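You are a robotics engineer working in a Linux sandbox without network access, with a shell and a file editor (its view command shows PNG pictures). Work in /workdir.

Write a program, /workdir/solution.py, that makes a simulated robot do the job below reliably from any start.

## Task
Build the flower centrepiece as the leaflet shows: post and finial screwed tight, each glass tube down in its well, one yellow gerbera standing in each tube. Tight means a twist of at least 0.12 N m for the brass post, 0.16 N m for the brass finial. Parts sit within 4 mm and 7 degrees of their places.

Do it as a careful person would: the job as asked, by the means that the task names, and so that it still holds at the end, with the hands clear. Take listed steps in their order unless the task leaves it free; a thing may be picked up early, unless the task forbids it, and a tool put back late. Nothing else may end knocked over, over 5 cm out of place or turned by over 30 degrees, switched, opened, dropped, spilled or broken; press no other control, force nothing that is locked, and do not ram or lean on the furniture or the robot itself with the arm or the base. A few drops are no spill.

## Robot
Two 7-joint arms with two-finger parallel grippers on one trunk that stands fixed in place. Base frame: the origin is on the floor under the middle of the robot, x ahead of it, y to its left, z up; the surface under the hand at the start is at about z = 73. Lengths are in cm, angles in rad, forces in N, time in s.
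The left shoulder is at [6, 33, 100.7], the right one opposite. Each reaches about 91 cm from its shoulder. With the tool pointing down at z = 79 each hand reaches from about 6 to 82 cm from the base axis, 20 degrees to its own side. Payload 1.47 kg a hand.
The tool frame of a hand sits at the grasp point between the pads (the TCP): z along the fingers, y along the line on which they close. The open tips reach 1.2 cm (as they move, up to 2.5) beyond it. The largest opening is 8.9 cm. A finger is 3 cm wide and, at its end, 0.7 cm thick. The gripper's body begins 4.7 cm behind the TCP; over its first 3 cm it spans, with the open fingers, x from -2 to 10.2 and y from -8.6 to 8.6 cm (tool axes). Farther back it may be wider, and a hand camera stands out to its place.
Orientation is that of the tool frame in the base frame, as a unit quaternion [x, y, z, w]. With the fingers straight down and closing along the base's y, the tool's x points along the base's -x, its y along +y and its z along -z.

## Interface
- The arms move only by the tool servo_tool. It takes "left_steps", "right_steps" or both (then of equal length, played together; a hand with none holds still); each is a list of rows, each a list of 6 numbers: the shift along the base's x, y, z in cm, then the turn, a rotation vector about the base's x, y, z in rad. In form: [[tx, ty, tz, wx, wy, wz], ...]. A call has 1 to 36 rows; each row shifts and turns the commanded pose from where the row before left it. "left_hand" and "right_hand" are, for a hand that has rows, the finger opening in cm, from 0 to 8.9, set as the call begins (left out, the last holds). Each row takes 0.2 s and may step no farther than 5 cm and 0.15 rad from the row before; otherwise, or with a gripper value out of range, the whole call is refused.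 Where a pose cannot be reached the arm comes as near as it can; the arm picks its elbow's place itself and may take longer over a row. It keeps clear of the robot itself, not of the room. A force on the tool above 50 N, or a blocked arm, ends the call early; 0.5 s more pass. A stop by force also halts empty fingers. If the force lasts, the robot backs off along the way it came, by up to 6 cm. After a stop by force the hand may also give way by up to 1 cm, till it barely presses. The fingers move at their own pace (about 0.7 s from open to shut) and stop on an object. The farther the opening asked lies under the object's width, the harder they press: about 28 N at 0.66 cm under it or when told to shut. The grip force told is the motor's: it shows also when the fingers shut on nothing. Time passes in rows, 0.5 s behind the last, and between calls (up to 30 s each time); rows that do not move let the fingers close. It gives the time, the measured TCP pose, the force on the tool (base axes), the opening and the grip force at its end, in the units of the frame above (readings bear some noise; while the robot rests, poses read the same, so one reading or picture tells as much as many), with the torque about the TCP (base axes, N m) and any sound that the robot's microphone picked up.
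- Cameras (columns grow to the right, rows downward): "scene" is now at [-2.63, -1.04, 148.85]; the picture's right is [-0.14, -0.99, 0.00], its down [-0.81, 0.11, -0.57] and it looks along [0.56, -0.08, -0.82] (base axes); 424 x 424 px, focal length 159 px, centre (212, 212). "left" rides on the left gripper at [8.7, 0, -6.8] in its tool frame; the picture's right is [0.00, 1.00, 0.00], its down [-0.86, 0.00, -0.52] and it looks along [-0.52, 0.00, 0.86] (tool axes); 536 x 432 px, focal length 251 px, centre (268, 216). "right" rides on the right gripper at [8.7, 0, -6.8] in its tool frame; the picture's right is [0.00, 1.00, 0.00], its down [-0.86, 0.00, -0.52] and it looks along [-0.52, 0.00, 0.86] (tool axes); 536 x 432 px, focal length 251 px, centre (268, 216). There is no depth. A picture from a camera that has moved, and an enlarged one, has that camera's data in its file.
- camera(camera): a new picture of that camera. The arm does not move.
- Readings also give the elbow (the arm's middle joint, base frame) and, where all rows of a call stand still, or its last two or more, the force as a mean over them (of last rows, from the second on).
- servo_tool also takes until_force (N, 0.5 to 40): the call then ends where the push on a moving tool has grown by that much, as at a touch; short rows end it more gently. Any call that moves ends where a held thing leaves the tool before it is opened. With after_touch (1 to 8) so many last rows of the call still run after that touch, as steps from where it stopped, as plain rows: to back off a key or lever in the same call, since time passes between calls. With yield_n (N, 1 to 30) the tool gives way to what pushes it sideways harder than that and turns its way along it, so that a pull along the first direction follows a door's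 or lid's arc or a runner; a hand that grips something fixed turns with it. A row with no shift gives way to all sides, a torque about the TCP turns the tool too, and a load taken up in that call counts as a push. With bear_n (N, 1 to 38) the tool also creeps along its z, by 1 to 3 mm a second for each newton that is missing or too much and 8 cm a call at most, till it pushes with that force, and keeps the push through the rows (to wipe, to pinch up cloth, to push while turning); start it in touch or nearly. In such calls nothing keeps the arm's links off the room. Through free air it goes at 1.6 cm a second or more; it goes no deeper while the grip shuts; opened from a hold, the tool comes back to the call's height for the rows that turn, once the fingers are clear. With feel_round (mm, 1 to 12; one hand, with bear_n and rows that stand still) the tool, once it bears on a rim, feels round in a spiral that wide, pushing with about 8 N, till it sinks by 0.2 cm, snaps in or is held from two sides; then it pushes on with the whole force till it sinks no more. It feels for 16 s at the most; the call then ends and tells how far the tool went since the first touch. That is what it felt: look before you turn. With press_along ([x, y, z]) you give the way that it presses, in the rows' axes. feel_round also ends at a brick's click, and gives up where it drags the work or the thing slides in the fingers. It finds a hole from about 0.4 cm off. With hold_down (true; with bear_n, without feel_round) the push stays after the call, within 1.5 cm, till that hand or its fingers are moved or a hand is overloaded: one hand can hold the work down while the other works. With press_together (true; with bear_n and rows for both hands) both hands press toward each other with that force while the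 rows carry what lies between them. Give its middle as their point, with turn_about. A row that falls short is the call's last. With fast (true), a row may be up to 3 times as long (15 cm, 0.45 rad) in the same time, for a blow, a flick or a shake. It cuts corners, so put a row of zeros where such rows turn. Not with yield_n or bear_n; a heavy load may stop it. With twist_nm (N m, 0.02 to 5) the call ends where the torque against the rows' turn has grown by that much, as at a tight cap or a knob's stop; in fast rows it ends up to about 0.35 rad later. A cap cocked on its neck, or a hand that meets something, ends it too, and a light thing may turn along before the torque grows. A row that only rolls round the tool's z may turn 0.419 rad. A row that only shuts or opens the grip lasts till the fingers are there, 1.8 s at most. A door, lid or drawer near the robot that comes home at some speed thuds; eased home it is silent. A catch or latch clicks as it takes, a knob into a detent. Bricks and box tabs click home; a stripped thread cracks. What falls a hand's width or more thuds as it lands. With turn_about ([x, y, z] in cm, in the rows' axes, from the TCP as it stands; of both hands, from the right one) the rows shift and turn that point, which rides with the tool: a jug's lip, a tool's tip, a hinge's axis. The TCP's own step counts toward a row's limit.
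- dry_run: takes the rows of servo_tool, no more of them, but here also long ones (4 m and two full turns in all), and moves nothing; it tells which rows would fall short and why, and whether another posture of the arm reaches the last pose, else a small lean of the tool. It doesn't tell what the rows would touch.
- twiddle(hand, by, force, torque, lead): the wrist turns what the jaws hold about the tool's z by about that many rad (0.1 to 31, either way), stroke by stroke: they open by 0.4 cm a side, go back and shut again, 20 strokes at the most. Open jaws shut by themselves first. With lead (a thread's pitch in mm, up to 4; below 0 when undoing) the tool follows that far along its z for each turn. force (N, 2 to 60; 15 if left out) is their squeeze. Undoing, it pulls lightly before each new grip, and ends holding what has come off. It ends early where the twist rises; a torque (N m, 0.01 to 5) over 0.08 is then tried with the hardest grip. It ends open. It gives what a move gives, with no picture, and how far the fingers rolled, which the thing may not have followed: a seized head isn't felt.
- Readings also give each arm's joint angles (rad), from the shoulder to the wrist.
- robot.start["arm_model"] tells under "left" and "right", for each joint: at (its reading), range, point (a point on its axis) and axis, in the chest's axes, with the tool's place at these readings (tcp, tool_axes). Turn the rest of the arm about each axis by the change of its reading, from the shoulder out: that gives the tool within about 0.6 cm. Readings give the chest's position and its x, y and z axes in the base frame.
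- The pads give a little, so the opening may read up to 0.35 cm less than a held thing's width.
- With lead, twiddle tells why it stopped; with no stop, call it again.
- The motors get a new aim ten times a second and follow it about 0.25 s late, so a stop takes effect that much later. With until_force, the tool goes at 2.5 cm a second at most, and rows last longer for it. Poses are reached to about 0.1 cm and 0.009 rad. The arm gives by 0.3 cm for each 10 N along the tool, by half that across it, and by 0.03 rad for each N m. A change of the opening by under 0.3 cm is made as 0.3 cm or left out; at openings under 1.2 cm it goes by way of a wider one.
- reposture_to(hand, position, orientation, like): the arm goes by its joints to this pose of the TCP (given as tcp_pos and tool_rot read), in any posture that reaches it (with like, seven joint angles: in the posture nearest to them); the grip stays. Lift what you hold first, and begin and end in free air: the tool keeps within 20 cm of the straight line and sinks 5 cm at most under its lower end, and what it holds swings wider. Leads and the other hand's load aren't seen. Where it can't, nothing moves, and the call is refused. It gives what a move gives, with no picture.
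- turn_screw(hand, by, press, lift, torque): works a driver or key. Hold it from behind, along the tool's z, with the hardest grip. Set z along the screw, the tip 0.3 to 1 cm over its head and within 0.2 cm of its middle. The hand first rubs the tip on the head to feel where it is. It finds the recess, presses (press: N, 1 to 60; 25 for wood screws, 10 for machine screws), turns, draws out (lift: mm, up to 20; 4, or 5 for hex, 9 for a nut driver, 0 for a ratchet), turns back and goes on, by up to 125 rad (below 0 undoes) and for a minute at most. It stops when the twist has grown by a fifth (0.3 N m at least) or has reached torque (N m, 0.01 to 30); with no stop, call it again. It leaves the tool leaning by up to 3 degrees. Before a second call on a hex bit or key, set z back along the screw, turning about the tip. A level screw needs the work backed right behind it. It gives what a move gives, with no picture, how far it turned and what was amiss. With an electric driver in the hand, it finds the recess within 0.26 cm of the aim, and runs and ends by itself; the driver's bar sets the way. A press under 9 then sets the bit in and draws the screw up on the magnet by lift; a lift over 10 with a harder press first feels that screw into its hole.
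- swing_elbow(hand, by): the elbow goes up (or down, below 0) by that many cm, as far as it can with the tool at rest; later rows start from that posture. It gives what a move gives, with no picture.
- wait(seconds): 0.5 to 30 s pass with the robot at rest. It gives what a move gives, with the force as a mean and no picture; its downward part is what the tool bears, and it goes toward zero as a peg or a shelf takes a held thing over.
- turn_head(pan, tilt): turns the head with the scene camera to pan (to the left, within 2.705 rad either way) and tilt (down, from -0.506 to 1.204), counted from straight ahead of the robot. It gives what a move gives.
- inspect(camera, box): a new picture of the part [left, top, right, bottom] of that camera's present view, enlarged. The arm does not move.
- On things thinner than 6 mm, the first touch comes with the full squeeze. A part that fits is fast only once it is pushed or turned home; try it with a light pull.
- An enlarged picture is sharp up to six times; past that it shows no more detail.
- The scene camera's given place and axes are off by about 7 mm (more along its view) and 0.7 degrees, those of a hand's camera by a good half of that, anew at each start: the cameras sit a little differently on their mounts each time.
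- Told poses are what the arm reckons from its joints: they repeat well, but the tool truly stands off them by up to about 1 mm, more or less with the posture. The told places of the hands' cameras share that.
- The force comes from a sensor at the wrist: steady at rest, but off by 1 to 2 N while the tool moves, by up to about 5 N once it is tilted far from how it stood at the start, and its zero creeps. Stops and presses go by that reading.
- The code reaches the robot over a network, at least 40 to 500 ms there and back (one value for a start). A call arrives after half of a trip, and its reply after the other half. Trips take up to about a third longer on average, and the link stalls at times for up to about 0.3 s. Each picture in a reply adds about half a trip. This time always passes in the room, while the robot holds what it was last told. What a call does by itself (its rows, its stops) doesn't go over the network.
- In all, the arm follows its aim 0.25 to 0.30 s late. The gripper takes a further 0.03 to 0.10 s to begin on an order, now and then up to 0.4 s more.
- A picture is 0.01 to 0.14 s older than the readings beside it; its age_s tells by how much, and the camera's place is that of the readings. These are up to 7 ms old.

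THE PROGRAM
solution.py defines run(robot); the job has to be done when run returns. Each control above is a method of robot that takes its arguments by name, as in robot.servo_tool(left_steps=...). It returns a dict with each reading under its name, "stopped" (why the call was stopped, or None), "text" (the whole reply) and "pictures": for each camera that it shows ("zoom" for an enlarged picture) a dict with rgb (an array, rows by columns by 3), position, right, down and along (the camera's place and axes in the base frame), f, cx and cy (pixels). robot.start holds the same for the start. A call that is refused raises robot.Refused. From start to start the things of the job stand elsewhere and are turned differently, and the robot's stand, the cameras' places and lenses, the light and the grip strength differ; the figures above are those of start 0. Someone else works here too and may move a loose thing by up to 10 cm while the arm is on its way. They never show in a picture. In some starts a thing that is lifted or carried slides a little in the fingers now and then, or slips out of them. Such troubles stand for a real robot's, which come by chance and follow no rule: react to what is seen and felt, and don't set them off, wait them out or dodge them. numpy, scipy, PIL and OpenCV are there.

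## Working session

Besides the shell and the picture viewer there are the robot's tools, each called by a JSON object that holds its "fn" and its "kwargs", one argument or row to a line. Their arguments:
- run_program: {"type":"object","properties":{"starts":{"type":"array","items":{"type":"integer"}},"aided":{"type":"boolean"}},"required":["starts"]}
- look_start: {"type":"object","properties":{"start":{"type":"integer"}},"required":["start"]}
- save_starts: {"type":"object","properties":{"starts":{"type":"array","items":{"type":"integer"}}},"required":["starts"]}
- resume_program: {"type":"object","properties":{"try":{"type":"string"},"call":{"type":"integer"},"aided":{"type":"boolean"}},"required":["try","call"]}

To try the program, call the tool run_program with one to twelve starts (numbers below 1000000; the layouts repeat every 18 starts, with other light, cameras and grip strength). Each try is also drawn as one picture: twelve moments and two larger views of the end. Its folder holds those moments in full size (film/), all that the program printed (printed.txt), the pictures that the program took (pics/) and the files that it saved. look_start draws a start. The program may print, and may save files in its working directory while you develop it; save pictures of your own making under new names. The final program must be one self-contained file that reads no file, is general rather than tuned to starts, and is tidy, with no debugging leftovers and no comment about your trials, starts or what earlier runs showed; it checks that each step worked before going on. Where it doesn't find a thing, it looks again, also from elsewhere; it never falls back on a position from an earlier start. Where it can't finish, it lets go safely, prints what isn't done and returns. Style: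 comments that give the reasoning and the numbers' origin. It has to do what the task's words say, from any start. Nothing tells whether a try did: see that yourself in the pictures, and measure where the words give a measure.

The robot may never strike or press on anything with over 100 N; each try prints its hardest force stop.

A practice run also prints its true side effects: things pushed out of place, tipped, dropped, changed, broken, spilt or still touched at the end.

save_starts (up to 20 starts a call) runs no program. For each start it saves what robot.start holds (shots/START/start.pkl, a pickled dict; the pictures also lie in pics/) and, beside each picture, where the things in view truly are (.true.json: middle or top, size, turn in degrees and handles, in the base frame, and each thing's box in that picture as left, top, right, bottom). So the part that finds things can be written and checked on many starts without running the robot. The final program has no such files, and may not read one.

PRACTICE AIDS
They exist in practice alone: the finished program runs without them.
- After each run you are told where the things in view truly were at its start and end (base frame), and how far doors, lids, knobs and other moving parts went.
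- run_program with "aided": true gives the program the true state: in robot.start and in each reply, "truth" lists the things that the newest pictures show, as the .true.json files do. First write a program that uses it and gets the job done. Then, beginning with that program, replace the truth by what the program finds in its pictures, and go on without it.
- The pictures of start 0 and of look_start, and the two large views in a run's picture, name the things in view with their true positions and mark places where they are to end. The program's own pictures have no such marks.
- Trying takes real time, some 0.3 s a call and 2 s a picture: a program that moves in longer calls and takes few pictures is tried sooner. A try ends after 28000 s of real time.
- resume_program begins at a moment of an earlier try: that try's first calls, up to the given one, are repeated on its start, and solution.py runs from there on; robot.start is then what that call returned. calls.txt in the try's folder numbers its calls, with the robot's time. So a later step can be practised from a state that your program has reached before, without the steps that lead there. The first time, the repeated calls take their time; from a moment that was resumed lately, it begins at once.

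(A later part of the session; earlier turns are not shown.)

{"fn": "run_program", "kwargs": {
  "starts": [19,23,24,25,26,27,28,29],
  "aided": true
}}

```text
start 19: the program ran to its end; ended at 725 s after 467 calls; force stops 0; side effects: none; picture: runs/024_start19/film.png
truly, at the start (base frame, cm): marble foot middle [46.1, -7.5, 74.5], turned -19.0 degrees; five-ring tube holder middle [57.1, -43.8, 73.8], turned -171.0 degrees; glass flower tube middle [68.0, -23.3, 74.3], turned -80.0 degrees; glass flower tube middle [32.8, 7.7, 78.0], turned -150.0 degrees; glass flower tube middle [59.7, -9.1, 78.0], turned 179.0 degrees; glass flower tube middle [35.2, -34.2, 78.0], turned -126.0 degrees; glass flower tube middle [68.4, -10.6, 78.0], turned -103.0 degrees; yellow silk gerbera middle [45.5, 14.0, 75.9], turned -69.0 degrees; yellow silk gerbera middle [50.4, 20.4, 75.9], turned 111.0 degrees; yellow silk gerbera middle [56.5, 15.1, 75.9], turned -69.0 degrees; yellow silk gerbera middle [61.4, 21.5, 75.9], turned 111.0 degrees; yellow silk gerbera middle [67.4, 16.1, 75.9], turned -69.0 degrees; brass post middle [34.7, -39.0, 74.1], turned 175.0 degrees; brass finial middle [44.9, -34.4, 74.4], turned 103.0 degrees; wooden flower rest middle [56.2, 18.0, 74.6], turned -84.0 degrees; wooden tube stand middle [48.2, -24.1, 73.8], turned -86.0 degrees
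truly, at the end (base frame, cm): marble foot middle [46.1, -7.5, 74.5], turned -19.0 degrees; five-ring tube holder middle [45.5, -7.6, 81.1], turned -163.0 degrees; glass flower tube middle [68.0, -23.3, 74.3], turned -80.0 degrees; glass flower tube middle [32.8, 7.7, 78.0], turned -150.0 degrees; glass flower tube middle [59.7, -9.1, 78.0], turned 179.0 degrees; glass flower tube middle [35.2, -34.2, 78.0], turned -126.0 degrees; glass flower tube middle [68.4, -10.6, 78.0], turned -103.0 degrees; yellow silk gerbera middle [45.5, 14.0, 75.9], turned -69.0 degrees; yellow silk gerbera middle [50.4, 20.4, 75.9], turned 111.0 degrees; yellow silk gerbera middle [56.5, 15.1, 75.9], turned -69.0 degrees; yellow silk gerbera middle [61.4, 21.5, 75.9], turned 111.0 degrees; yellow silk gerbera middle [67.4, 16.1, 75.9], turned -69.0 degrees; brass post middle [46.1, -7.5, 78.9], turned -32.0 degrees; brass finial middle [42.7, -28.1, 74.5], turned -76.0 degrees; crank knob middle [37.5, 42.0, 74.7], turned -90.0 degrees; spinner crank middle [37.5, 51.9, 74.4], turned -90.0 degrees
Setback: the finial slipped out of the fingers.
Setback: the fingers did not close on the finial.
Setback: the finial is not where it was.
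Not done: finial on the post, finial tight, tube 1, tube 2, tube 3, tube 4, tube 5, flower 1, flower 2, flower 3, flower 4, flower 5, last look.
calls 465 pictures 98 time 724 cpu 53

start 23: the program ran to its end; ended at 1151 s after 679 calls; force stops 0; side effects: none; picture: runs/024_start23/film.png
truly, at the start (base frame, cm): marble foot middle [54.7, -6.8, 74.5], turned -95.0 degrees; five-ring tube holder middle [63.0, -36.9, 73.8], turned 80.0 degrees; glass flower tube middle [35.4, -39.4, 78.0], turned -115.0 degrees; glass flower tube middle [69.1, -12.6, 78.0], turned 140.0 degrees; glass flower tube middle [49.5, -30.8, 78.0], turned 22.0 degrees; glass flower tube middle [71.6, -19.1, 78.0], turned -109.0 degrees; glass flower tube middle [69.6, 1.9, 78.0], turned 82.0 degrees; yellow silk gerbera middle [44.1, 17.1, 75.9], turned -74.0 degrees; yellow silk gerbera middle [49.5, 23.1, 75.9], turned 106.0 degrees; yellow silk gerbera middle [55.1, 17.2, 75.9], turned -74.0 degrees; yellow silk gerbera middle [60.5, 23.2, 75.9], turned 106.0 degrees; yellow silk gerbera middle [66.1, 17.2, 75.9], turned -74.0 degrees; brass post middle [41.2, -32.4, 74.1], turned -38.0 degrees; brass finial middle [43.4, -41.7, 74.4], turned 56.0 degrees; wooden tube stand middle [54.0, -22.8, 73.8], turned -90.0 degrees; wooden flower rest middle [55.0, 20.1, 74.6], turned -90.0 degrees
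truly, at the end (base frame, cm): marble foot middle [54.7, -6.8, 74.5], turned -96.0 degrees; five-ring tube holder middle [55.0, -6.3, 81.1], turned 48.0 degrees; glass flower tube middle [60.2, -9.2, 79.0], turned -115.0 degrees; glass flower tube middle [58.7, -2.3, 79.0], turned 139.0 degrees; glass flower tube middle [54.0, -12.8, 79.0], turned 22.0 degrees; glass flower tube middle [48.8, -8.1, 79.0], turned -108.0 degrees; glass flower tube middle [51.7, -1.6, 79.0], turned 82.0 degrees; yellow silk gerbera middle [54.0, -13.3, 82.6], turned -60.0 degrees; yellow silk gerbera middle [48.3, -8.1, 82.6], turned -35.0 degrees; yellow silk gerbera middle [60.7, -9.4, 82.6], turned -90.0 degrees; yellow silk gerbera middle [51.5, -1.1, 82.5], turned -50.0 degrees; yellow silk gerbera middle [59.0, -1.9, 82.5], turned -66.0 degrees; brass post middle [54.7, -6.8, 78.9], turned 33.0 degrees; brass finial middle [54.7, -6.8, 83.3], turned 26.0 degrees; crank knob middle [42.5, 42.0, 74.7], turned -90.0 degrees; spinner crank middle [42.5, 51.9, 74.4], turned -90.0 degrees
The centrepiece is built.
calls 677 pictures 100 time 1151 cpu 32

start 24: the program ran to its end; ended at 1681 s after 830 calls; force stops 0; side effects: none; picture: runs/024_start24/film.png
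truly, at the start (base frame, cm): marble foot middle [50.4, -9.0, 74.5], turned -8.0 degrees; five-ring tube holder middle [64.6, -36.6, 73.8], turned 166.0 degrees; glass flower tube middle [51.0, -34.3, 78.0], turned -80.0 degrees; glass flower tube middle [33.8, -39.0, 78.0], turned -178.0 degrees; glass flower tube middle [34.1, -0.8, 78.0], turned 141.0 degrees; glass flower tube middle [31.7, -28.7, 78.0], turned -107.0 degrees; glass flower tube middle [37.0, -16.3, 78.0], turned 122.0 degrees; yellow silk gerbera middle [35.3, 16.0, 75.9], turned -68.0 degrees; yellow silk gerbera middle [40.1, 22.6, 75.9], turned 112.0 degrees; yellow silk gerbera middle [46.2, 17.3, 75.9], turned -68.0 degrees; yellow silk gerbera middle [51.0, 23.9, 75.9], turned 112.0 degrees; yellow silk gerbera middle [57.2, 18.6, 75.9], turned -68.0 degrees; brass post middle [40.9, -44.6, 74.1], turned 119.0 degrees; brass finial middle [39.2, -35.9, 74.4], turned -91.0 degrees; wooden flower rest middle [45.9, 20.3, 74.6], turned -83.0 degrees; wooden tube stand middle [49.0, -22.8, 73.8], turned -90.0 degrees
truly, at the end (base frame, cm): marble foot middle [50.3, -9.0, 74.5], turned -8.0 degrees; five-ring tube holder middle [49.9, -9.3, 81.1], turned -151.0 degrees; glass flower tube middle [45.0, -11.9, 79.0], turned -80.0 degrees; glass flower tube middle [56.2, -9.8, 79.0], turned -178.0 degrees; glass flower tube middle [46.0, -4.9, 79.0], turned 140.0 degrees; glass flower tube middle [51.3, -15.0, 79.0], turned -108.0 degrees; glass flower tube middle [52.9, -3.7, 79.0], turned 153.0 degrees; yellow silk gerbera middle [51.5, -15.5, 82.6], turned -29.0 degrees; yellow silk gerbera middle [45.5, -4.6, 82.6], turned -40.0 degrees; yellow silk gerbera middle [56.8, -9.7,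 82.6], turned -61.0 degrees; yellow silk gerbera middle [44.6, -12.2, 82.5], turned -40.0 degrees; yellow silk gerbera middle [53.0, -3.1, 82.6], turned -25.0 degrees; brass post middle [50.3, -9.0, 78.9], turned -140.0 degrees; brass finial middle [50.3, -9.0, 83.3], turned -151.0 degrees; crank knob middle [37.5, 42.0, 74.7], turned -90.0 degrees; spinner crank middle [37.5, 51.9, 74.4], turned -90.0 degrees
Setback: the holder is not where it was.
Setback: no loose holder is to be seen.
The centrepiece is built.
calls 828 pictures 148 time 1679 cpu 54

start 25: the program ran to its end; ended at 1508 s after 747 calls; force stops 0; side effects: none; picture: runs/024_start25/film.png
truly, at the start (base frame, cm): marble foot middle [55.7, -22.4, 74.5], turned 7.0 degrees; five-ring tube holder middle [68.9, -53.8, 73.8], turned -3.0 degrees; glass flower tube middle [38.9, -19.8, 78.0], turned -11.0 degrees; glass flower tube middle [42.3, -54.7, 78.0], turned -106.0 degrees; glass flower tube middle [57.7, -43.1, 78.5], turned -75.0 degrees; glass flower tube middle [40.1, -30.6, 78.0], turned 16.0 degrees; glass flower tube middle [69.3, -30.1, 78.0], turned 41.0 degrees; yellow silk gerbera middle [46.8, 1.8, 75.9], turned -81.0 degrees; yellow silk gerbera middle [53.0, 7.0, 75.9], turned 99.0 degrees; yellow silk gerbera middle [57.7, 0.4, 75.9], turned -81.0 degrees; yellow silk gerbera middle [63.9, 5.6, 75.9], turned 99.0 degrees; yellow silk gerbera middle [68.6, -0.9, 75.9], turned -81.0 degrees; brass post middle [52.8, -54.0, 74.1], turned -165.0 degrees; brass finial middle [35.9, -43.3, 74.4], turned -30.0 degrees; wooden tube stand middle [54.7, -40.7, 73.8], turned -95.0 degrees; wooden flower rest middle [58.1, 3.4, 74.6], turned -97.0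 degrees
truly, at the end (base frame, cm): marble foot middle [55.6, -22.4, 74.5], turned 6.0 degrees; five-ring tube holder middle [56.2, -22.2, 81.1], turned 6.0 degrees; glass flower tube middle [56.9, -16.4, 79.0], turned -11.0 degrees; glass flower tube middle [58.2, -27.8, 79.0], turned -136.0 degrees; glass flower tube middle [51.2, -26.3, 79.0], turned -75.0 degrees; glass flower tube middle [50.5, -19.3, 79.0], turned 16.0 degrees; glass flower tube middle [61.6, -21.7, 79.0], turned 42.0 degrees; yellow silk gerbera middle [46.8, 1.8, 75.9], turned -81.0 degrees; yellow silk gerbera middle [53.0, 7.0, 75.9], turned 99.0 degrees; yellow silk gerbera middle [57.7, 0.4, 75.9], turned -81.0 degrees; yellow silk gerbera middle [63.9, 5.6, 75.9], turned 99.0 degrees; yellow silk gerbera middle [68.6, -0.9, 75.9], turned -81.0 degrees; brass post middle [55.6, -22.4, 78.9], turned -74.0 degrees; brass finial middle [55.6, -22.4, 83.3], turned -64.0 degrees; brake button middle [41.5, 46.0, 74.2], turned -90.0 degrees; spinner crank middle [42.5, 36.9, 74.4], turned -90.0 degrees
Setback: the foot is not where it was.
Setback: the tube is not where it was.
Setback: the tube is not where it was.
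Not done: tube 1, tube 2, tube 3, tube 4, tube 5, flower 1, flower 2, flower 3, flower 4, flower 5, last look.
calls 745 pictures 141 time 1506 cpu 56

start 26: the program ran to its end; ended at 1267 s after 707 calls; force stops 0; side effects: none; picture: runs/024_start26/film.png
truly, at the start (base frame, cm): marble foot middle [58.4, -15.7, 74.5], turned -1.0 degrees; five-ring tube holder middle [66.8, -46.0, 73.8], turned 172.0 degrees; glass flower tube middle [35.6, -52.0, 78.0], turned -133.0 degrees; glass flower tube middle [37.3, -41.7, 78.0], turned -35.0 degrees; glass flower tube middle [51.1, -43.2, 78.0], turned -9.0 degrees; glass flower tube middle [70.9, -11.6, 78.0], turned -166.0 degrees; glass flower tube middle [41.6, -19.8, 78.0], turned -53.0 degrees; yellow silk gerbera middle [43.1, 1.7, 75.9], turned -67.0 degrees; yellow silk gerbera middle [47.8, 8.3, 75.9], turned 113.0 degrees; yellow silk gerbera middle [54.0, 3.1, 75.9], turned -67.0 degrees; yellow silk gerbera middle [58.7, 9.6, 75.9], turned 113.0 degrees; yellow silk gerbera middle [64.9, 4.4, 75.9], turned -67.0 degrees; brass post middle [33.7, -36.8, 74.1], turned 176.0 degrees; brass finial middle [42.9, -45.2, 74.4], turned 174.0 degrees; wooden flower rest middle [53.7, 6.0, 74.6], turned -83.0 degrees; wooden tube stand middle [54.0, -32.8, 73.8], turned -90.0 degrees
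truly, at the end (base frame, cm): marble foot middle [58.4, -15.8, 74.5], turned -1.0 degrees; five-ring tube holder middle [58.0, -15.6, 81.1], turned 143.0 degrees; glass flower tube middle [60.2, -21.7, 79.0], turned -163.0 degrees; glass flower tube middle [53.4, -19.3, 79.0], turned -35.0 degrees; glass flower tube middle [53.6, -12.2, 79.0], turned -13.0 degrees; glass flower tube middle [64.4, -16.0, 79.0], turned -166.0 degrees; glass flower tube middle [60.4, -10.2, 79.0], turned -23.0 degrees; yellow silk gerbera middle [53.2, -19.7, 82.5], turned -40.0 degrees; yellow silk gerbera middle [53.2, -12.0, 82.5], turned -35.0 degrees; yellow silk gerbera middle [60.4, -22.2, 82.6], turned -35.0 degrees; yellow silk gerbera middle [60.6, -9.7, 82.5], turned -30.0 degrees; yellow silk gerbera middle [65.0, -16.1, 82.6], turned -80.0 degrees; brass finial middle [58.4, -15.8, 83.3], turned 101.0 degrees; crank knob middle [42.5, 32.0, 74.7], turned -90.0 degrees; spinner crank middle [42.5, 41.9, 74.4], turned -90.0 degrees; brake button middle [41.5, 51.0, 74.2], turned -90.0 degrees
The centrepiece is built.
calls 705 pictures 102 time 1267 cpu 34

start 27: the program ran to its end; ended at 1166 s after 672 calls; force stops 0; side effects: none; picture: runs/024_start27/film.png
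truly, at the start (base frame, cm): marble foot middle [52.4, -12.6, 74.5], turned 94.0 degrees; five-ring tube holder middle [48.6, -51.9, 73.8], turned -136.0 degrees; glass flower tube middle [32.3, -34.8, 78.0], turned -95.0 degrees; glass flower tube middle [31.3, -28.3, 78.0], turned -19.0 degrees; glass flower tube middle [65.0, -19.2, 78.0], turned 127.0 degrees; glass flower tube middle [36.0, -4.2, 78.0], turned 47.0 degrees; glass flower tube middle [49.4, -32.3, 78.0], turned -3.0 degrees; yellow silk gerbera middle [39.1, 14.0, 75.9], turned -87.0 degrees; yellow silk gerbera middle [45.7, 18.6, 75.9], turned 93.0 degrees; yellow silk gerbera middle [49.8, 11.6, 75.9], turned -87.0 degrees; yellow silk gerbera middle [56.5, 16.3, 75.9], turned 93.0 degrees; yellow silk gerbera middle [60.6, 9.3, 75.9], turned -87.0 degrees; brass post middle [45.0, -38.3, 74.1], turned 167.0 degrees; brass finial middle [35.2, -18.9, 74.4], turned 159.0 degrees; wooden flower rest middle [50.5, 14.5, 74.6], turned -102.0 degrees; wooden tube stand middle [49.0, -27.8, 73.8], turned -90.0 degrees
truly, at the end (base frame, cm): marble foot middle [52.3, -12.6, 74.5], turned 94.0 degrees; five-ring tube holder middle [52.0, -13.0, 81.1], turned -122.0 degrees; glass flower tube middle [56.1, -17.1, 79.0], turned -109.0 degrees; glass flower tube middle [49.1, -17.6, 79.0], turned -3.0 degrees; glass flower tube middle [57.8, -10.3, 79.0], turned 127.0 degrees; glass flower tube middle [51.9, -6.6, 79.0], turned 47.0 degrees; glass flower tube middle [46.4, -11.1, 79.0], turned -3.0 degrees; yellow silk gerbera middle [48.6, -18.0, 82.6], turned -65.0 degrees; yellow silk gerbera middle [45.9, -10.8, 82.6], turned -40.0 degrees; yellow silk gerbera middle [58.2, -9.9, 82.6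], turned -30.0 degrees; yellow silk gerbera middle [52.2, -6.9, 82.5], turned -35.0 degrees; yellow silk gerbera middle [56.4, -17.6, 82.6], turned -50.0 degrees; brass post middle [52.3, -12.6, 78.9], turned -73.0 degrees; brass finial middle [52.3, -12.6, 83.3], turned 123.0 degrees; crank knob middle [37.5, 37.0, 74.7], turned -90.0 degrees; spinner crank middle [37.5, 46.9, 74.4], turned -90.0 degrees
The centrepiece is built.
calls 670 pictures 98 time 1166 cpu 31

start 28: the program ran to its end; ended at 1741 s after 910 calls; force stops 0; side effects: none; picture: runs/024_start28/film.png
truly, at the start (base frame, cm): marble foot middle [47.5, -19.1, 74.5], turned -8.0 degrees; five-ring tube holder middle [56.1, -56.9, 73.8], turned -76.0 degrees; glass flower tube middle [60.8, -25.2, 78.0], turned 72.0 degrees; glass flower tube middle [45.5, -39.0, 78.0], turned -131.0 degrees; glass flower tube middle [64.9, -19.4, 78.0], turned 166.0 degrees; glass flower tube middle [32.4, -53.2, 78.0], turned 170.0 degrees; glass flower tube middle [36.1, -24.8, 74.3], turned 179.0 degrees; yellow silk gerbera middle [43.7, 3.9, 75.9], turned -63.0 degrees; yellow silk gerbera middle [47.8, 10.8, 75.9], turned 117.0 degrees; yellow silk gerbera middle [54.4, 6.1, 75.9], turned -63.0 degrees; yellow silk gerbera middle [58.6, 13.0, 75.9], turned 117.0 degrees; yellow silk gerbera middle [65.2, 8.3, 75.9], turned -63.0 degrees; brass post middle [37.9, -43.8, 74.1], turned 106.0 degrees; brass finial middle [32.4, -46.3, 74.4], turned -172.0 degrees; wooden flower rest middle [53.8, 9.0, 74.6], turned -78.0 degrees; wooden tube stand middle [49.0, -32.8, 73.8], turned -90.0 degrees
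truly, at the end (base frame, cm): marble foot middle [47.5, -19.1, 74.5], turned -8.0 degrees; five-ring tube holder middle [47.5, -19.7, 81.1], turned -81.0 degrees; glass flower tube middle [50.1, -13.8, 79.0], turned 103.0 degrees; glass flower tube middle [42.1, -21.9, 79.0], turned -132.0 degrees; glass flower tube middle [43.1, -14.9, 79.0], turned 167.0 degrees; glass flower tube middle [48.5, -25.0, 79.0], turned 169.0 degrees; glass flower tube middle [53.4, -20.0, 79.0], turned 61.0 degrees; yellow silk gerbera middle [43.7, 3.9, 75.9], turned -63.0 degrees; yellow silk gerbera middle [47.8, 10.8, 75.9], turned 117.0 degrees; yellow silk gerbera middle [54.4, 6.1, 75.9], turned -63.0 degrees; yellow silk gerbera middle [58.6, 13.0, 75.9], turned 117.0 degrees; yellow silk gerbera middle [65.2, 8.3, 75.9], turned -63.0 degrees; brass post middle [47.5, -19.1, 78.9], turned 12.0 degrees; brass finial middle [47.5, -19.1, 83.3], turned 96.0 degrees; crank knob middle [37.5, 32.0, 74.7], turned -90.0 degrees; spinner crank middle [37.5, 41.9, 74.4], turned -90.0 degrees
Setback: the holder slipped out of the fingers.
Setback: no loose flower is to be seen.
Setback: the tube is not where it was.
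Setback: the tube is not where it was.
Not done: tube 1, tube 2, tube 3, tube 4, tube 5, flower 1, flower 2, flower 3, flower 4, flower 5, last look.
calls 908 pictures 170 time 1739 cpu 77

start 29: the program ran to its end; ended at 1843 s after 990 calls; force stops 0; side effects: none; picture: runs/024_start29/film.png
truly, at the start (base frame, cm): marble foot middle [58.5, -13.7, 74.5], turned 2.0 degrees; five-ring tube holder middle [76.5, -49.7, 73.8], turned -120.0 degrees; glass flower tube middle [76.4, -6.1, 78.0], turned 24.0 degrees; glass flower tube middle [63.7, -34.4, 78.0], turned -64.0 degrees; glass flower tube middle [44.0, -7.9, 78.0], turned -145.0 degrees; glass flower tube middle [58.1, -34.9, 78.0], turned 120.0 degrees; glass flower tube middle [70.6, -17.2, 78.0], turned 20.0 degrees; yellow silk gerbera middle [49.1, 10.8, 75.9], turned -80.0 degrees; yellow silk gerbera middle [55.2, 16.2, 75.9], turned 100.0 degrees; yellow silk gerbera middle [60.1, 9.8, 75.9], turned -80.0 degrees; yellow silk gerbera middle [66.1, 15.1, 75.9], turned 100.0 degrees; yellow silk gerbera middle [71.0, 8.7, 75.9], turned -80.0 degrees; brass post middle [46.1, -36.5, 74.1], turned -68.0 degrees; brass finial middle [42.8, -45.4, 74.4], turned -36.0 degrees; wooden flower rest middle [60.4, 12.7, 74.6], turned -96.0 degrees; wooden tube stand middle [59.0, -27.8, 73.8], turned -90.0 degrees
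truly, at the end (base frame, cm): marble foot middle [58.5, -13.8, 74.5], turned 2.0 degrees; five-ring tube holder middle [58.1, -14.1, 81.1], turned -141.0 degrees; glass flower tube middle [53.5, -10.4, 79.0], turned 28.0 degrees; glass flower tube middle [60.6, -19.4, 79.0], turned -95.0 degrees; glass flower tube middle [60.2, -8.0, 79.0], turned -115.0 degrees; glass flower tube middle [53.8, -17.5, 79.0], turned 122.0 degrees; glass flower tube middle [64.6, -13.5, 79.0], turned 20.0 degrees; yellow silk gerbera middle [53.3, -17.8, 82.6], turned -40.0 degrees; yellow silk gerbera middle [55.2, 16.2, 75.9], turned 100.0 degrees; yellow silk gerbera middle [60.5, -19.9, 82.6], turned -31.0 degrees; yellow silk gerbera middle [66.1, 15.1, 75.9], turned 100.0 degrees; yellow silk gerbera middle [65.1, -13.2, 82.6], turned -83.0 degrees; brass post middle [58.5, -13.8, 78.9], turned 30.0 degrees; brass finial middle [58.5, -13.8, 83.3], turned -64.0 degrees; crank knob middle [47.5, 37.0, 74.7], turned -90.0 degrees; spinner crank middle [47.5, 46.9, 74.4], turned -90.0 degrees
Setback: the post is not where it was.
Setback: the flower is not where it was.
Setback: the tube does not go into its place.
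Setback: no loose tube is to be seen.
Setback: no loose tube is to be seen.
Not done: tube 5, flower 4, flower 5, last look.
calls 988 pictures 189 time 1842 cpu 77
```

```bash
cd /workdir && ls && cat sm.sh lg.sh && wc -l src/*.py && ./sm.sh 024
```

```text
__pycache__
build.py
c0.npy
cal
devlib.py
devrun.py
devsol.py
dump.py
f1.txt
f2.txt
fake.py
kin.py
lg.sh
main.py
meas.py
mkscene.py
mont.py
off.py
pics
rect.py
runs
scenes
shots
showshots.py
sm.sh
solution.py
src
start0
sv.py
t1.py
t2.py
t3.py
t4.py
t5.py
t6.py
t7.py
t8.py
t9.py
view
#!/bin/bash
# usage: sm.sh RUNPREFIX : one summary per try
for d in /workdir/runs/$1*/; do echo "== $d $(tail -n1 $d/printed.txt)"; grep -E "PRINT|^END|Error|out of reach" $d/log.txt | sed -E 's/stopped in row [0-9]+ //; s/; the commanded pose.*//; s/ y-?[0-9]+ t/ t/3g; s/ger r[0-9.]+ z82.[56] t/g/g; s/tub r(5.9|6.0|6.1) z79.0 t[01];/T/g' | cut -c1-${W:-220}; done
#!/bin/bash
# usage: lg.sh run from to
f=$(ls -d /workdir/runs/$1*/ | tail -1)log.txt
sed -E "s/(left|right) joints allow a turn about the tool's z of: \[[^]]*\]( \| )?//; s/stopped in row [0-9]+ \((left|right) hand\): the force on the tool changed by as much as was asked; the commanded pose now lies on the row's line, as far along as the tool got/TOUCH/; s/np\.(False_|True_)/\1/g; s/array//g" $f | grep -v -E "servo_tool: *(TOUCH)?$" | awk -v a=${2:-0} -v b=${3:-99999} '{n=$1; sub("#","",n); if(n+0>=a && n+0<=b) print}' | cut -c1-${W:-230}
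  154 src/p0_head.py
  193 src/p1_arm.py
  175 src/p2_view.py
   97 src/p3_fit.py
  181 src/p4_things.py
  194 src/p5_find.py
  188 src/p6_scene.py
  315 src/p7_worker.py
  328 src/p8_job.py
 1825 total
== /workdir/runs/024_start19/ calls 465 pictures 98 time 724 cpu 53
#279 t471 v48 PRINT Setback: the finial slipped out of the fingers. 
#373 t596 v73 PRINT Setback: the fingers did not close on the finial. 
#461 t717 v98 PRINT Setback: the finial is not where it was. 
#465 t724 v98 PRINT Not done: finial on the post, finial tight, tube 1, tube 2, tube 3, tube 4, tube 5, flower 1, flower 2, flower 3, flower 4, flower 5, last look. 
END fin r20.9 z74.5 y-57 t177; pos r0.0 z78.9 y-13 t0; hol r0.6 z81.1 t0; tub r27.0 z74.3 t90; tub r20.2 z78.0 t0; tub r13.7 z78.0 t0; tub r28.8 z78.0 t0; tub r22.5 z78.0 t0; foo r0.0 z74.5 t0; ger r21.5 z75.9 t90; ger r
== /workdir/runs/024_start23/ calls 677 pictures 100 time 1151 cpu 32
#677 t1151 v100 PRINT The centrepiece is built. 
END fin r0.0 z83.3 y122 t0; pos r0.0 z78.9 y129 t0; hol r0.6 z81.1 t0; T T T T T foo r0.0 z74.5 t0; g5; g4; g5; g7; g7;
== /workdir/runs/024_start24/ calls 828 pictures 148 time 1679 cpu 54
#214 t458 v40 PRINT Setback: the holder is not where it was. 
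#291 t592 v63 PRINT Setback: no loose holder is to be seen. 
#828 t1679 v148 PRINT The centrepiece is built. 
END fin r0.0 z83.3 y-143 t0; pos r0.0 z78.9 y-132 t0; hol r0.5 z81.1 t0; T T T T T foo r0.0 z74.5 t0; g5; g4; g4; g6; g4;
== /workdir/runs/024_start25/ calls 745 pictures 141 time 1506 cpu 56
   #94 servo_tool: left hand out of reach, approached as far as the arm can: row 1 (row 1: the arm is stretched; short by 1.9 cm and 0.0 rad)
#498 t1092 v75 PRINT Setback: the foot is not where it was. 
#615 t1284 v107 PRINT Setback: the tube is not where it was. 
#739 t1493 v141 PRINT Setback: the tube is not where it was. 
#745 t1506 v141 PRINT Not done: tube 1, tube 2, tube 3, tube 4, tube 5, flower 1, flower 2, flower 3, flower 4, flower 5, last look. 
END fin r0.0 z83.3 y-70 t0; pos r0.0 z78.9 y-80 t0; hol r0.6 z81.1 t0; T T T T T foo r0.0 z74.5 t0; ger r25.8 z75.9 t90; ger r29.5 z75.9 t90; ger r22.9 z75.9 t90; ger r29.2 z75.9 t90; ger r25.1 z75.9 t90;
== /workdir/runs/024_start26/ calls 705 pictures 102 time 1267 cpu 34
   #94 servo_tool: left hand out of reach, approached as far as the arm can: row 4 (row 4: the arm is stretched; short by 2.9 cm and 0.0 rad)
#705 t1267 v102 PRINT The centrepiece is built. 
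END fin r0.0 z83.3 y102 t0; pos r0.0 z78.9 y123 t0; hol r0.4 z81.1 t0; tub r6.2 z79.0 t0; T T T T foo r0.0 z74.5 t0; g8; g7; g4; g7; g3;
== /workdir/runs/024_start27/ calls 670 pictures 98 time 1166 cpu 31
#670 t1166 v98 PRINT The centrepiece is built. 
END fin r0.0 z83.3 y29 t0; pos r0.0 z78.9 y-167 t0; hol r0.5 z81.1 t0; T T T T T foo r0.0 z74.5 t0; g4; g4; g4; g8; g3;
== /workdir/runs/024_start28/ calls 908 pictures 170 time 1739 cpu 77
#248 t497 v43 PRINT Setback: the holder slipped out of the fingers. 
#666 t1341 v106 PRINT Setback: no loose flower is to be seen. 
#783 t1536 v138 PRINT Setback: the tube is not where it was. 
   #886 servo_tool: right hand out of reach, approached as far as the arm can: row 6 (row 6: the arm is stretched; short by 1.2 cm and 0.0 rad)
#902 t1728 v170 PRINT Setback: the tube is not where it was. 
#908 t1739 v170 PRINT Not done: tube 1, tube 2, tube 3, tube 4, tube 5, flower 1, flower 2, flower 3, flower 4, flower 5, last look. 
END fin r0.0 z83.3 y104 t0; pos r0.0 z78.9 y20 t0; hol r0.6 z81.1 t0; T T T T T foo r0.0 z74.5 t0; ger r23.3 z75.9 t90; ger r29.9 z75.9 t90; ger r26.1 z75.9 t90; ger r34.0 z75.9 t90; ger r32.6 z75.9 t90;
== /workdir/runs/024_start29/ calls 988 pictures 189 time 1842 cpu 77
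   #94 servo_tool: left hand out of reach, approached as far as the arm can: row 5 (row 5: the arm is stretched; short by 3.9 cm and 0.0 rad)
#119 t201 v34 PRINT Setback: the post is not where it was. 
#680 t1349 v115 PRINT Setback: the flower is not where it was. 
#810 t1562 v142 PRINT Setback: the tube does not go into its place. 
#897 t1699 v165 PRINT Setback: no loose tube is to be seen. 
#984 t1834 v189 PRINT Setback: no loose tube is to be seen. 
#988 t1842 v189 PRINT Not done: tube 5, flower 4, flower 5, last look. 
END fin r0.0 z83.3 y-66 t0; pos r0.0 z78.9 y28 t0; hol r0.5 z81.1 t0; T T T T T foo r0.0 z74.5 t0; g5; ger r30.2 z75.9 t90; g4; ger r29.9 z75.9 t90; g5;
```

```bash
cd /workdir && cat src/p0_head.py src/p1_arm.py
```

```text
"""Build the flower centrepiece: post, holder, finial, five tubes, five flowers.

Lengths are in cm and angles in degrees unless a name says otherwise.  A pose
of a hand is [x, y, z, yaw, lean, roll]: yaw is the heading of the side that
carries the camera, lean tips the fingers from straight down toward that side,
and roll tips them to its left.  Without roll the closing line is level.
"""
import collections
import itertools

import cv2
import numpy as np
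from scipy import ndimage
from scipy.optimize import least_squares
from scipy.spatial import KDTree
from scipy.spatial.transform import Rotation

# The parts' sizes, measured in enlarged pictures and by touch.
TABLE = 73.0
FOOT_R, FOOT_TOP, FOOT_STUD_TOP = 8.5, TABLE + 1.8, TABLE + 3.1
WELL_CIRCLE, WELL_R, WELL_BOTTOM = 6.0, 1.37, TABLE + 1.0
POST_R, POST_BODY, POST_LENGTH, STUD_R = 1.1, 5.5, 8.1, 0.3
POST_TOP = FOOT_TOP + POST_BODY
HUB_R, HUB_HEIGHT, RING_IN, RING_OUT, RING_HEIGHT = 1.5, 1.6, 1.38, 1.8, 0.85
HUB_TOP = POST_TOP + HUB_HEIGHT
FINIAL_OUTLINE = ((1.0, 0.0), (1.0, 1.1), (1.48, 1.4), (1.48, 2.3), (1.0, 2.8))  # radius, height
FINIAL_R, FINIAL_HEIGHT = 1.5, 2.8
TUBE_R, TUBE_BORE_R, TUBE_LENGTH, TUBE_FLOOR = 1.3, 1.1, 10.0, 0.35
TUBE_TOP = WELL_BOTTOM + TUBE_LENGTH
STEM_R, STEM_LENGTH, HEAD_R, HEAD_AT, FLOWER_LENGTH = 0.35, 14.6, 3.0, 15.6, 16.4
# A stem let go upright topples and its end kicks out, till it leans by 8 degrees.
# Leant nearly onto the rim first, it keeps its end in the middle.
FLOWER_LEAN = 3.2

# The robot, from its description.
OPEN = 8.9
CAMERA_AT = np.array([8.66, 0.0, -6.775])
CAMERA_AXES = np.array([[0.0, 1.0, 0.0], [-0.856, 0.0, -0.517], [-0.517, 0.0, 0.856]])
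CAMERA_TILT = 31.1  # at this lean the hand's camera looks straight down
ROW_TURN = 7.0  # a row may turn by 0.15 rad = 8.6 degrees
MAX_ROWS = 36
LINK_R = 5.5  # half the thickness of the forearm and wrist

UP = np.array([0.0, 0.0, 1.0])


class Setback(Exception):
    """A step did not work out; looking again and trying anew may mend it."""


def heading(angle):
    angle = np.radians(angle)
    return np.stack([np.cos(angle), np.sin(angle), np.zeros_like(angle)], -1)


def bearing(vector):
    return float(np.degrees(np.arctan2(vector[1], vector[0])))


def wrap(angle, period=360.0):
    return (angle + period / 2) % period - period / 2


def unit(vector):
    return vector / np.linalg.norm(vector, axis=-1, keepdims=True)


def at_height(point, z):
    return np.array([point[0], point[1], z])


def apart(a, b):
    """Distance in the plan view."""
    return float(np.hypot(a[0] - b[0], a[1] - b[1]))


def pose_at(point, yaw, lean=0.0, roll=0.0):
    return np.array([*point, yaw, lean, roll], float)


def shifted(pose, shift):
    return pose + np.r_[shift, 0.0, 0.0, 0.0]


def turned_by(pose, yaw):
    return pose + [0.0, 0.0, 0.0, yaw, 0.0, 0.0]


def tool_axes(yaw, lean, roll=0.0):
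    """The tool's x, y and z axes as columns."""
    angles = np.radians([yaw, lean, roll])
    (cy, cl, cr), (sy, sl, sr) = np.cos(angles), np.sin(angles)
    return (np.array([[cy, -sy * cr, sy * sr], [sy, cy * cr, -cy * sr], [0.0, sr, cr]])
            @ np.array([[cl, 0.0, sl], [0.0, -1.0, 0.0], [sl, 0.0, -cl]]))


def pose_of(point, axes):
    x, y, z = axes.T
    return pose_at(point, wrap(bearing(y) + 90), *np.degrees([np.arctan2(x[2], -z[2]), -np.arcsin(y[2])]))


def tipped(pose, pivot, axis):
    """The pose turned about a point by as much as the axis is from upright."""
    turn = Rotation.from_rotvec(np.cross(UP, axis)).as_matrix()
    return pose_of(pivot + turn @ (pose[:3] - pivot), turn @ tool_axes(*pose[3:]))


def fingers(pose):
    """The direction in which the fingers point."""
    return tool_axes(*pose[3:])[:, 2]


def alike(pose, other):
    return np.linalg.norm(pose[:3] - other[:3]) < 2.0 and np.abs(wrap(pose[3:] - other[3:])).max() < 8.0


def between(start, end, step, turn=ROW_TURN):
    """Poses from just after start to end, at most step and turn apart."""
    change = end - start
    count = max(np.linalg.norm(change[:3]) / step, np.linalg.norm(change[3:]) / turn, 1.0)
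    return list(np.linspace(start, end, int(np.ceil(count)) + 1)[1:])


def tip_length(gap):
    """How far the finger tips reach past the TCP; they swing back as they open."""
    return float(np.interp(gap, [0.0, 3.0, 4.5, 7.0, OPEN], [2.5, 2.47, 2.35, 1.85, 1.2]))


def hand_boxes(gap):
    """The hand as boxes [x0, x1, y0, y1, z0, z1] in the tool frame.

    The sizes come from pictures that one hand took of the other.  The first
    two boxes are the pads.
    """
    tip, half = tip_length(gap), gap / 2
    wide = float(np.interp(gap, [0.0, 4.5, OPEN], [5.4, 7.2, 8.6]))
    boxes = []
    for x, y0, y1, z0, z1 in ((1.6, half, half + 0.7, tip - 3.8, tip),
                              (1.2, half, half + 1.3, tip - 4.3, tip - 0.8),
                              (1.7, half, half + 2.4, tip - 6.0, tip - 3.8),
                              (1.9, half, (half + 2.4 + wide) / 2, -8.0, tip - 4.8),
                              (2.0, half, wide, -9.0, tip - 5.9)):
        boxes += [[-x, x, y0, y1, z0, z1], [-x, x, -y1, -y0, z0, z1]]
    boxes += [[-2.4, 2.4, -5.3, 5.3, -9.0, -4.7],  # body
              [-3.8, 3.8, -5.3, 5.3, -20.0, -9.0],  # body and flange
              [-5.8, -3.0, -1.8, 1.8, -12.3, -8.0],  # plug
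              [7.6, 10.7, -1.4, 1.4, -10.0, -6.5],  # camera
              [3.0, 9.0, -1.0, 1.0, -13.3, -8.5]]  # its stalk
    return np.array(boxes)


def hand_corners(pose, gap):
    corners = hand_boxes(gap)[:, list(itertools.product((0, 1), (2, 3), (4, 5)))].reshape(-1, 3)
    return pose[:3] + corners @ tool_axes(*pose[3:]).T

class Chain:
    """An arm's kinematics, to foresee what the servo makes of a path."""

    def __init__(self, start, side):
        model = start["arm_model"][side]
        chest, origin = np.array(start["chest axes"]).T, np.array(start["chest position"])
        self.zero, self.limits = np.array(model["at"]), np.array(model["range"])
        self.points = np.array(model["point"]) @ chest.T + origin
        self.axes = unit(np.array(model["axis"]) @ chest.T)
        self.tcp = chest @ model["tcp"] + origin
        self.tool = chest @ np.array(model["tool_axes"]).T
        self.cross = np.cross(np.eye(3)[None], self.axes[:, None])

    def forward(self, joints):
        """TCP, tool axes, and a point on and the direction of each joint's axis."""
        turn = (joints - self.zero)[:, None, None]
        steps = np.eye(3) + np.sin(turn) * self.cross + (1 - np.cos(turn)) * (self.cross @ self.cross)
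        rot, shift, points, axes = np.eye(3), np.zeros(3), [], []
        for step, point, axis in zip(steps, self.points, self.axes):
            points.append(rot @ point + shift)
            axes.append(rot @ axis)
            rot = rot @ step
            shift = points[-1] - rot @ point
        return rot @ self.tcp + shift, rot @ self.tool, np.array(points), np.array(axes)

    def links(self, joints):
        """Points along the middle of the forearm and the wrist."""
        _, tool, points, axes = self.forward(joints)
        wrist, flange = points[4], points[6]
        forearm = axes[4] * np.sign(axes[4] @ (wrist - points[3]))
        return np.r_[wrist - np.arange(0.0, 31.0, 5.0)[:, None] * forearm, flange - np.array([[4.0], [9.0]]) * tool[:, 2]]

    def follow(self, joints, poses):
        """The joints at each of these closely spaced poses, or None if one is out of reach.

        The servo takes the least joint motion, which damped least squares
        imitates.  Paths near a joint's limit or a stretched arm are turned
        down, since there the servo swings the elbow or falls short.
        """
        track = []
        for pose in poses:
            want, before = tool_axes(*pose[3:]), joints
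            for _ in range(4):
                tcp, tool, points, axes = self.forward(joints)
                spin = want @ tool.T
                error = np.r_[(pose[:3] - tcp) / 100, (spin - spin.T)[[2, 0, 1], [1, 2, 0]] / 2]
                if np.abs(error).max() < 2e-3:
                    break
                jacobian = np.r_[np.cross(axes, tcp - points).T / 100, axes.T]
                joints = joints + jacobian.T @ np.linalg.solve(jacobian @ jacobian.T + 1e-4 * np.eye(6), error)
            else:
                return None
            room = np.minimum(joints - self.limits[:, 0], self.limits[:, 1] - joints)
            if room.min() < 0.12 or np.abs(joints - before).max() > 0.6:
                return None
            track.append(joints)
        return track


class Arm:
    """One arm with its gripper and camera."""

    def __init__(self, robot, side):
        self.robot, self.side = robot, side
        self.chain = Chain(robot.start, side)
        self.shoulder = self.chain.points[0]
        self.load = None
        self.update(robot.start)
        self.rebase()
        self.goal, self.shunned = self.pose, []
        self.mount = np.zeros(6)  # the camera's true shift and turn on its mount
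        self.white = np.ones(3, np.float32)  # its colour cast
        # The told camera place carries a small offset of its own against the told TCP.
        picture = robot.start["pictures"][side]
        self.offset = picture["position"] - (self.tcp + self.axes @ CAMERA_AT)
        self.picture_size = np.array(picture["rgb"].shape[1::-1])
        self.focal = picture["f"]

    def update(self, reply):
        self.tcp = np.array(reply[self.side + "_tcp_pos"])
        self.axes = Rotation.from_quat(reply[self.side + "_tool_rot"]).as_matrix()
        self.joints = np.array(reply[self.side + "_joint angles"])
        self.force = np.array(reply[self.side + "_force"])
        self.torque = np.array(reply[self.side + "_torque"])
        self.gap = reply[self.side + "_finger_gap"]
        return reply

    def measured(self):
        return pose_of(self.tcp, self.axes)

    def rebase(self):
        """Take the measured pose as the commanded one, as the robot does after a stop."""
        self.pose, self.aim_axes = self.measured(), self.axes

    def unwrapped(self, pose):
        """The same pose, with its yaw written within half a turn of the present one."""
        return np.r_[pose[:3], self.pose[3] + wrap(pose[3] - self.pose[3]), pose[4:]]

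    def nearest(self, goals):
        """The pose of that (cost, pose, label) goal to which the hand has the least to turn."""
        if not goals:
            raise Setback(f"the {self.side} hand has no room at its goal")
        return min((self.unwrapped(pose) for _, pose, _ in goals), key=lambda pose: abs(pose[3] - self.pose[3]))

    def surface(self):
        """Points on the hand, the forearm and the column under the shoulder, for the other arm to keep clear of."""
        ball = np.r_[np.eye(3), -np.eye(3), unit(np.array(list(itertools.product((-1.0, 1.0), repeat=3))))]
        links = self.chain.links(self.joints)[:, None] + (LINK_R + 1.5) * ball
        hand = hand_corners(self.pose, self.gap)[:, None] + 1.5 * ball[:6]
        column = self.shoulder + np.arange(-24.0, 9.0, 4.0)[:, None, None] * UP + 12.0 * heading(np.arange(0, 360, 20))
        return np.concatenate([points.reshape(-1, 3) for points in (links, hand, column)])

    def holds(self):
        return self.gap > 2 * self.load.thing.radius - 0.5

    def check_load(self):
        if not self.holds():
            raise Setback(f"the {self.load.thing.name} slipped out of the fingers")

    def servo(self, rows, opening=None, **options):
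        options[self.side + "_steps"] = [[float(value) for value in row] for row in rows]
        if opening is not None:
            options[self.side + "_hand"] = float(opening)
        return self.update(self.robot.servo_tool(**options))

    def move(self, goal, step=4.0, opening=None, **options):
        """Go straight to a pose.  Returns why the move was stopped, or None."""
        poses = between(self.pose, goal, step)
        for first in range(0, len(poses), MAX_ROWS):
            rows = []
            for pose in poses[first:first + MAX_ROWS]:
                axes = tool_axes(*pose[3:])
                rows.append([*(pose - self.pose)[:3], *Rotation.from_matrix(axes @ self.aim_axes.T).as_rotvec()])
                self.pose, self.aim_axes = pose, axes
            stopped = self.servo(rows, opening, **options)["stopped"]
            if stopped:
                self.rebase()
                return stopped
        return None

    def go(self, goal, **options):
        """A move that is meant to meet nothing."""
        stopped = self.move(goal, **options)
        if self.load:
            self.check_load()
        if stopped or np.linalg.norm(self.pose[:3] - self.tcp) > 1.5:
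            self.give_up(stopped or "it fell short")

    def give_up(self, reason):
        """Note that the hand's goal could not be reached, so that the next attempt prefers another."""
        self.rebase()
        self.shunned.append(self.goal)
        raise Setback(f"the {self.side} hand did not get to its goal ({reason})")

    def rise(self, by):
        self.go(shifted(self.pose, by * UP), step=2.0)

    def rest(self, seconds=0.5):
        self.update(self.robot.wait(seconds=seconds))

    def settle(self):
        """Trim away what is left between the aim and the measured pose."""
        for _ in range(3):
            shift = self.pose[:3] - self.tcp
            turn = Rotation.from_matrix(self.aim_axes @ self.axes.T).as_rotvec()
            if np.linalg.norm(shift) > 1.5 or np.linalg.norm(turn) > 0.1:
                self.give_up("it fell short")
            if np.linalg.norm(shift[:2]) < 0.05 and np.linalg.norm(turn) < 0.006:
                return
            self.servo([[*shift, *turn], [0] * 6, [0] * 6])

    def grip(self, opening):
        self.servo([[0] * 6], opening)
        return self.gap

    def photo(self, target=None, radius=None):
        """A picture from the hand's camera: all of its view, or enlarged around a point."""
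        self.rest()
        if target is None:
            return View(self.robot.camera(camera=self.side)["pictures"][self.side], self)
        x, y, depth = CAMERA_AXES @ (self.axes.T @ (target - self.tcp) - CAMERA_AT) - self.mount[:3]
        size = self.picture_size
        half = size / 2 * np.clip(2 * self.focal * radius / max(depth, 1.0) / size[1], 1 / 6, 1.0)
        middle = np.clip(size / 2 + self.focal * np.array([x, y]) / max(depth, 1.0), half, size - half)
        box = [int(value) for value in np.r_[middle - half, middle + half]]
        return View(self.robot.inspect(camera=self.side, box=box)["pictures"]["zoom"], self)


def viewpoint(target, distance, yaw, lean=CAMERA_TILT):
    """The pose at which the hand's camera has the target in the middle of its picture."""
    return pose_at(target - tool_axes(yaw, lean) @ (CAMERA_AT + distance * CAMERA_AXES[2]), yaw, lean)
```

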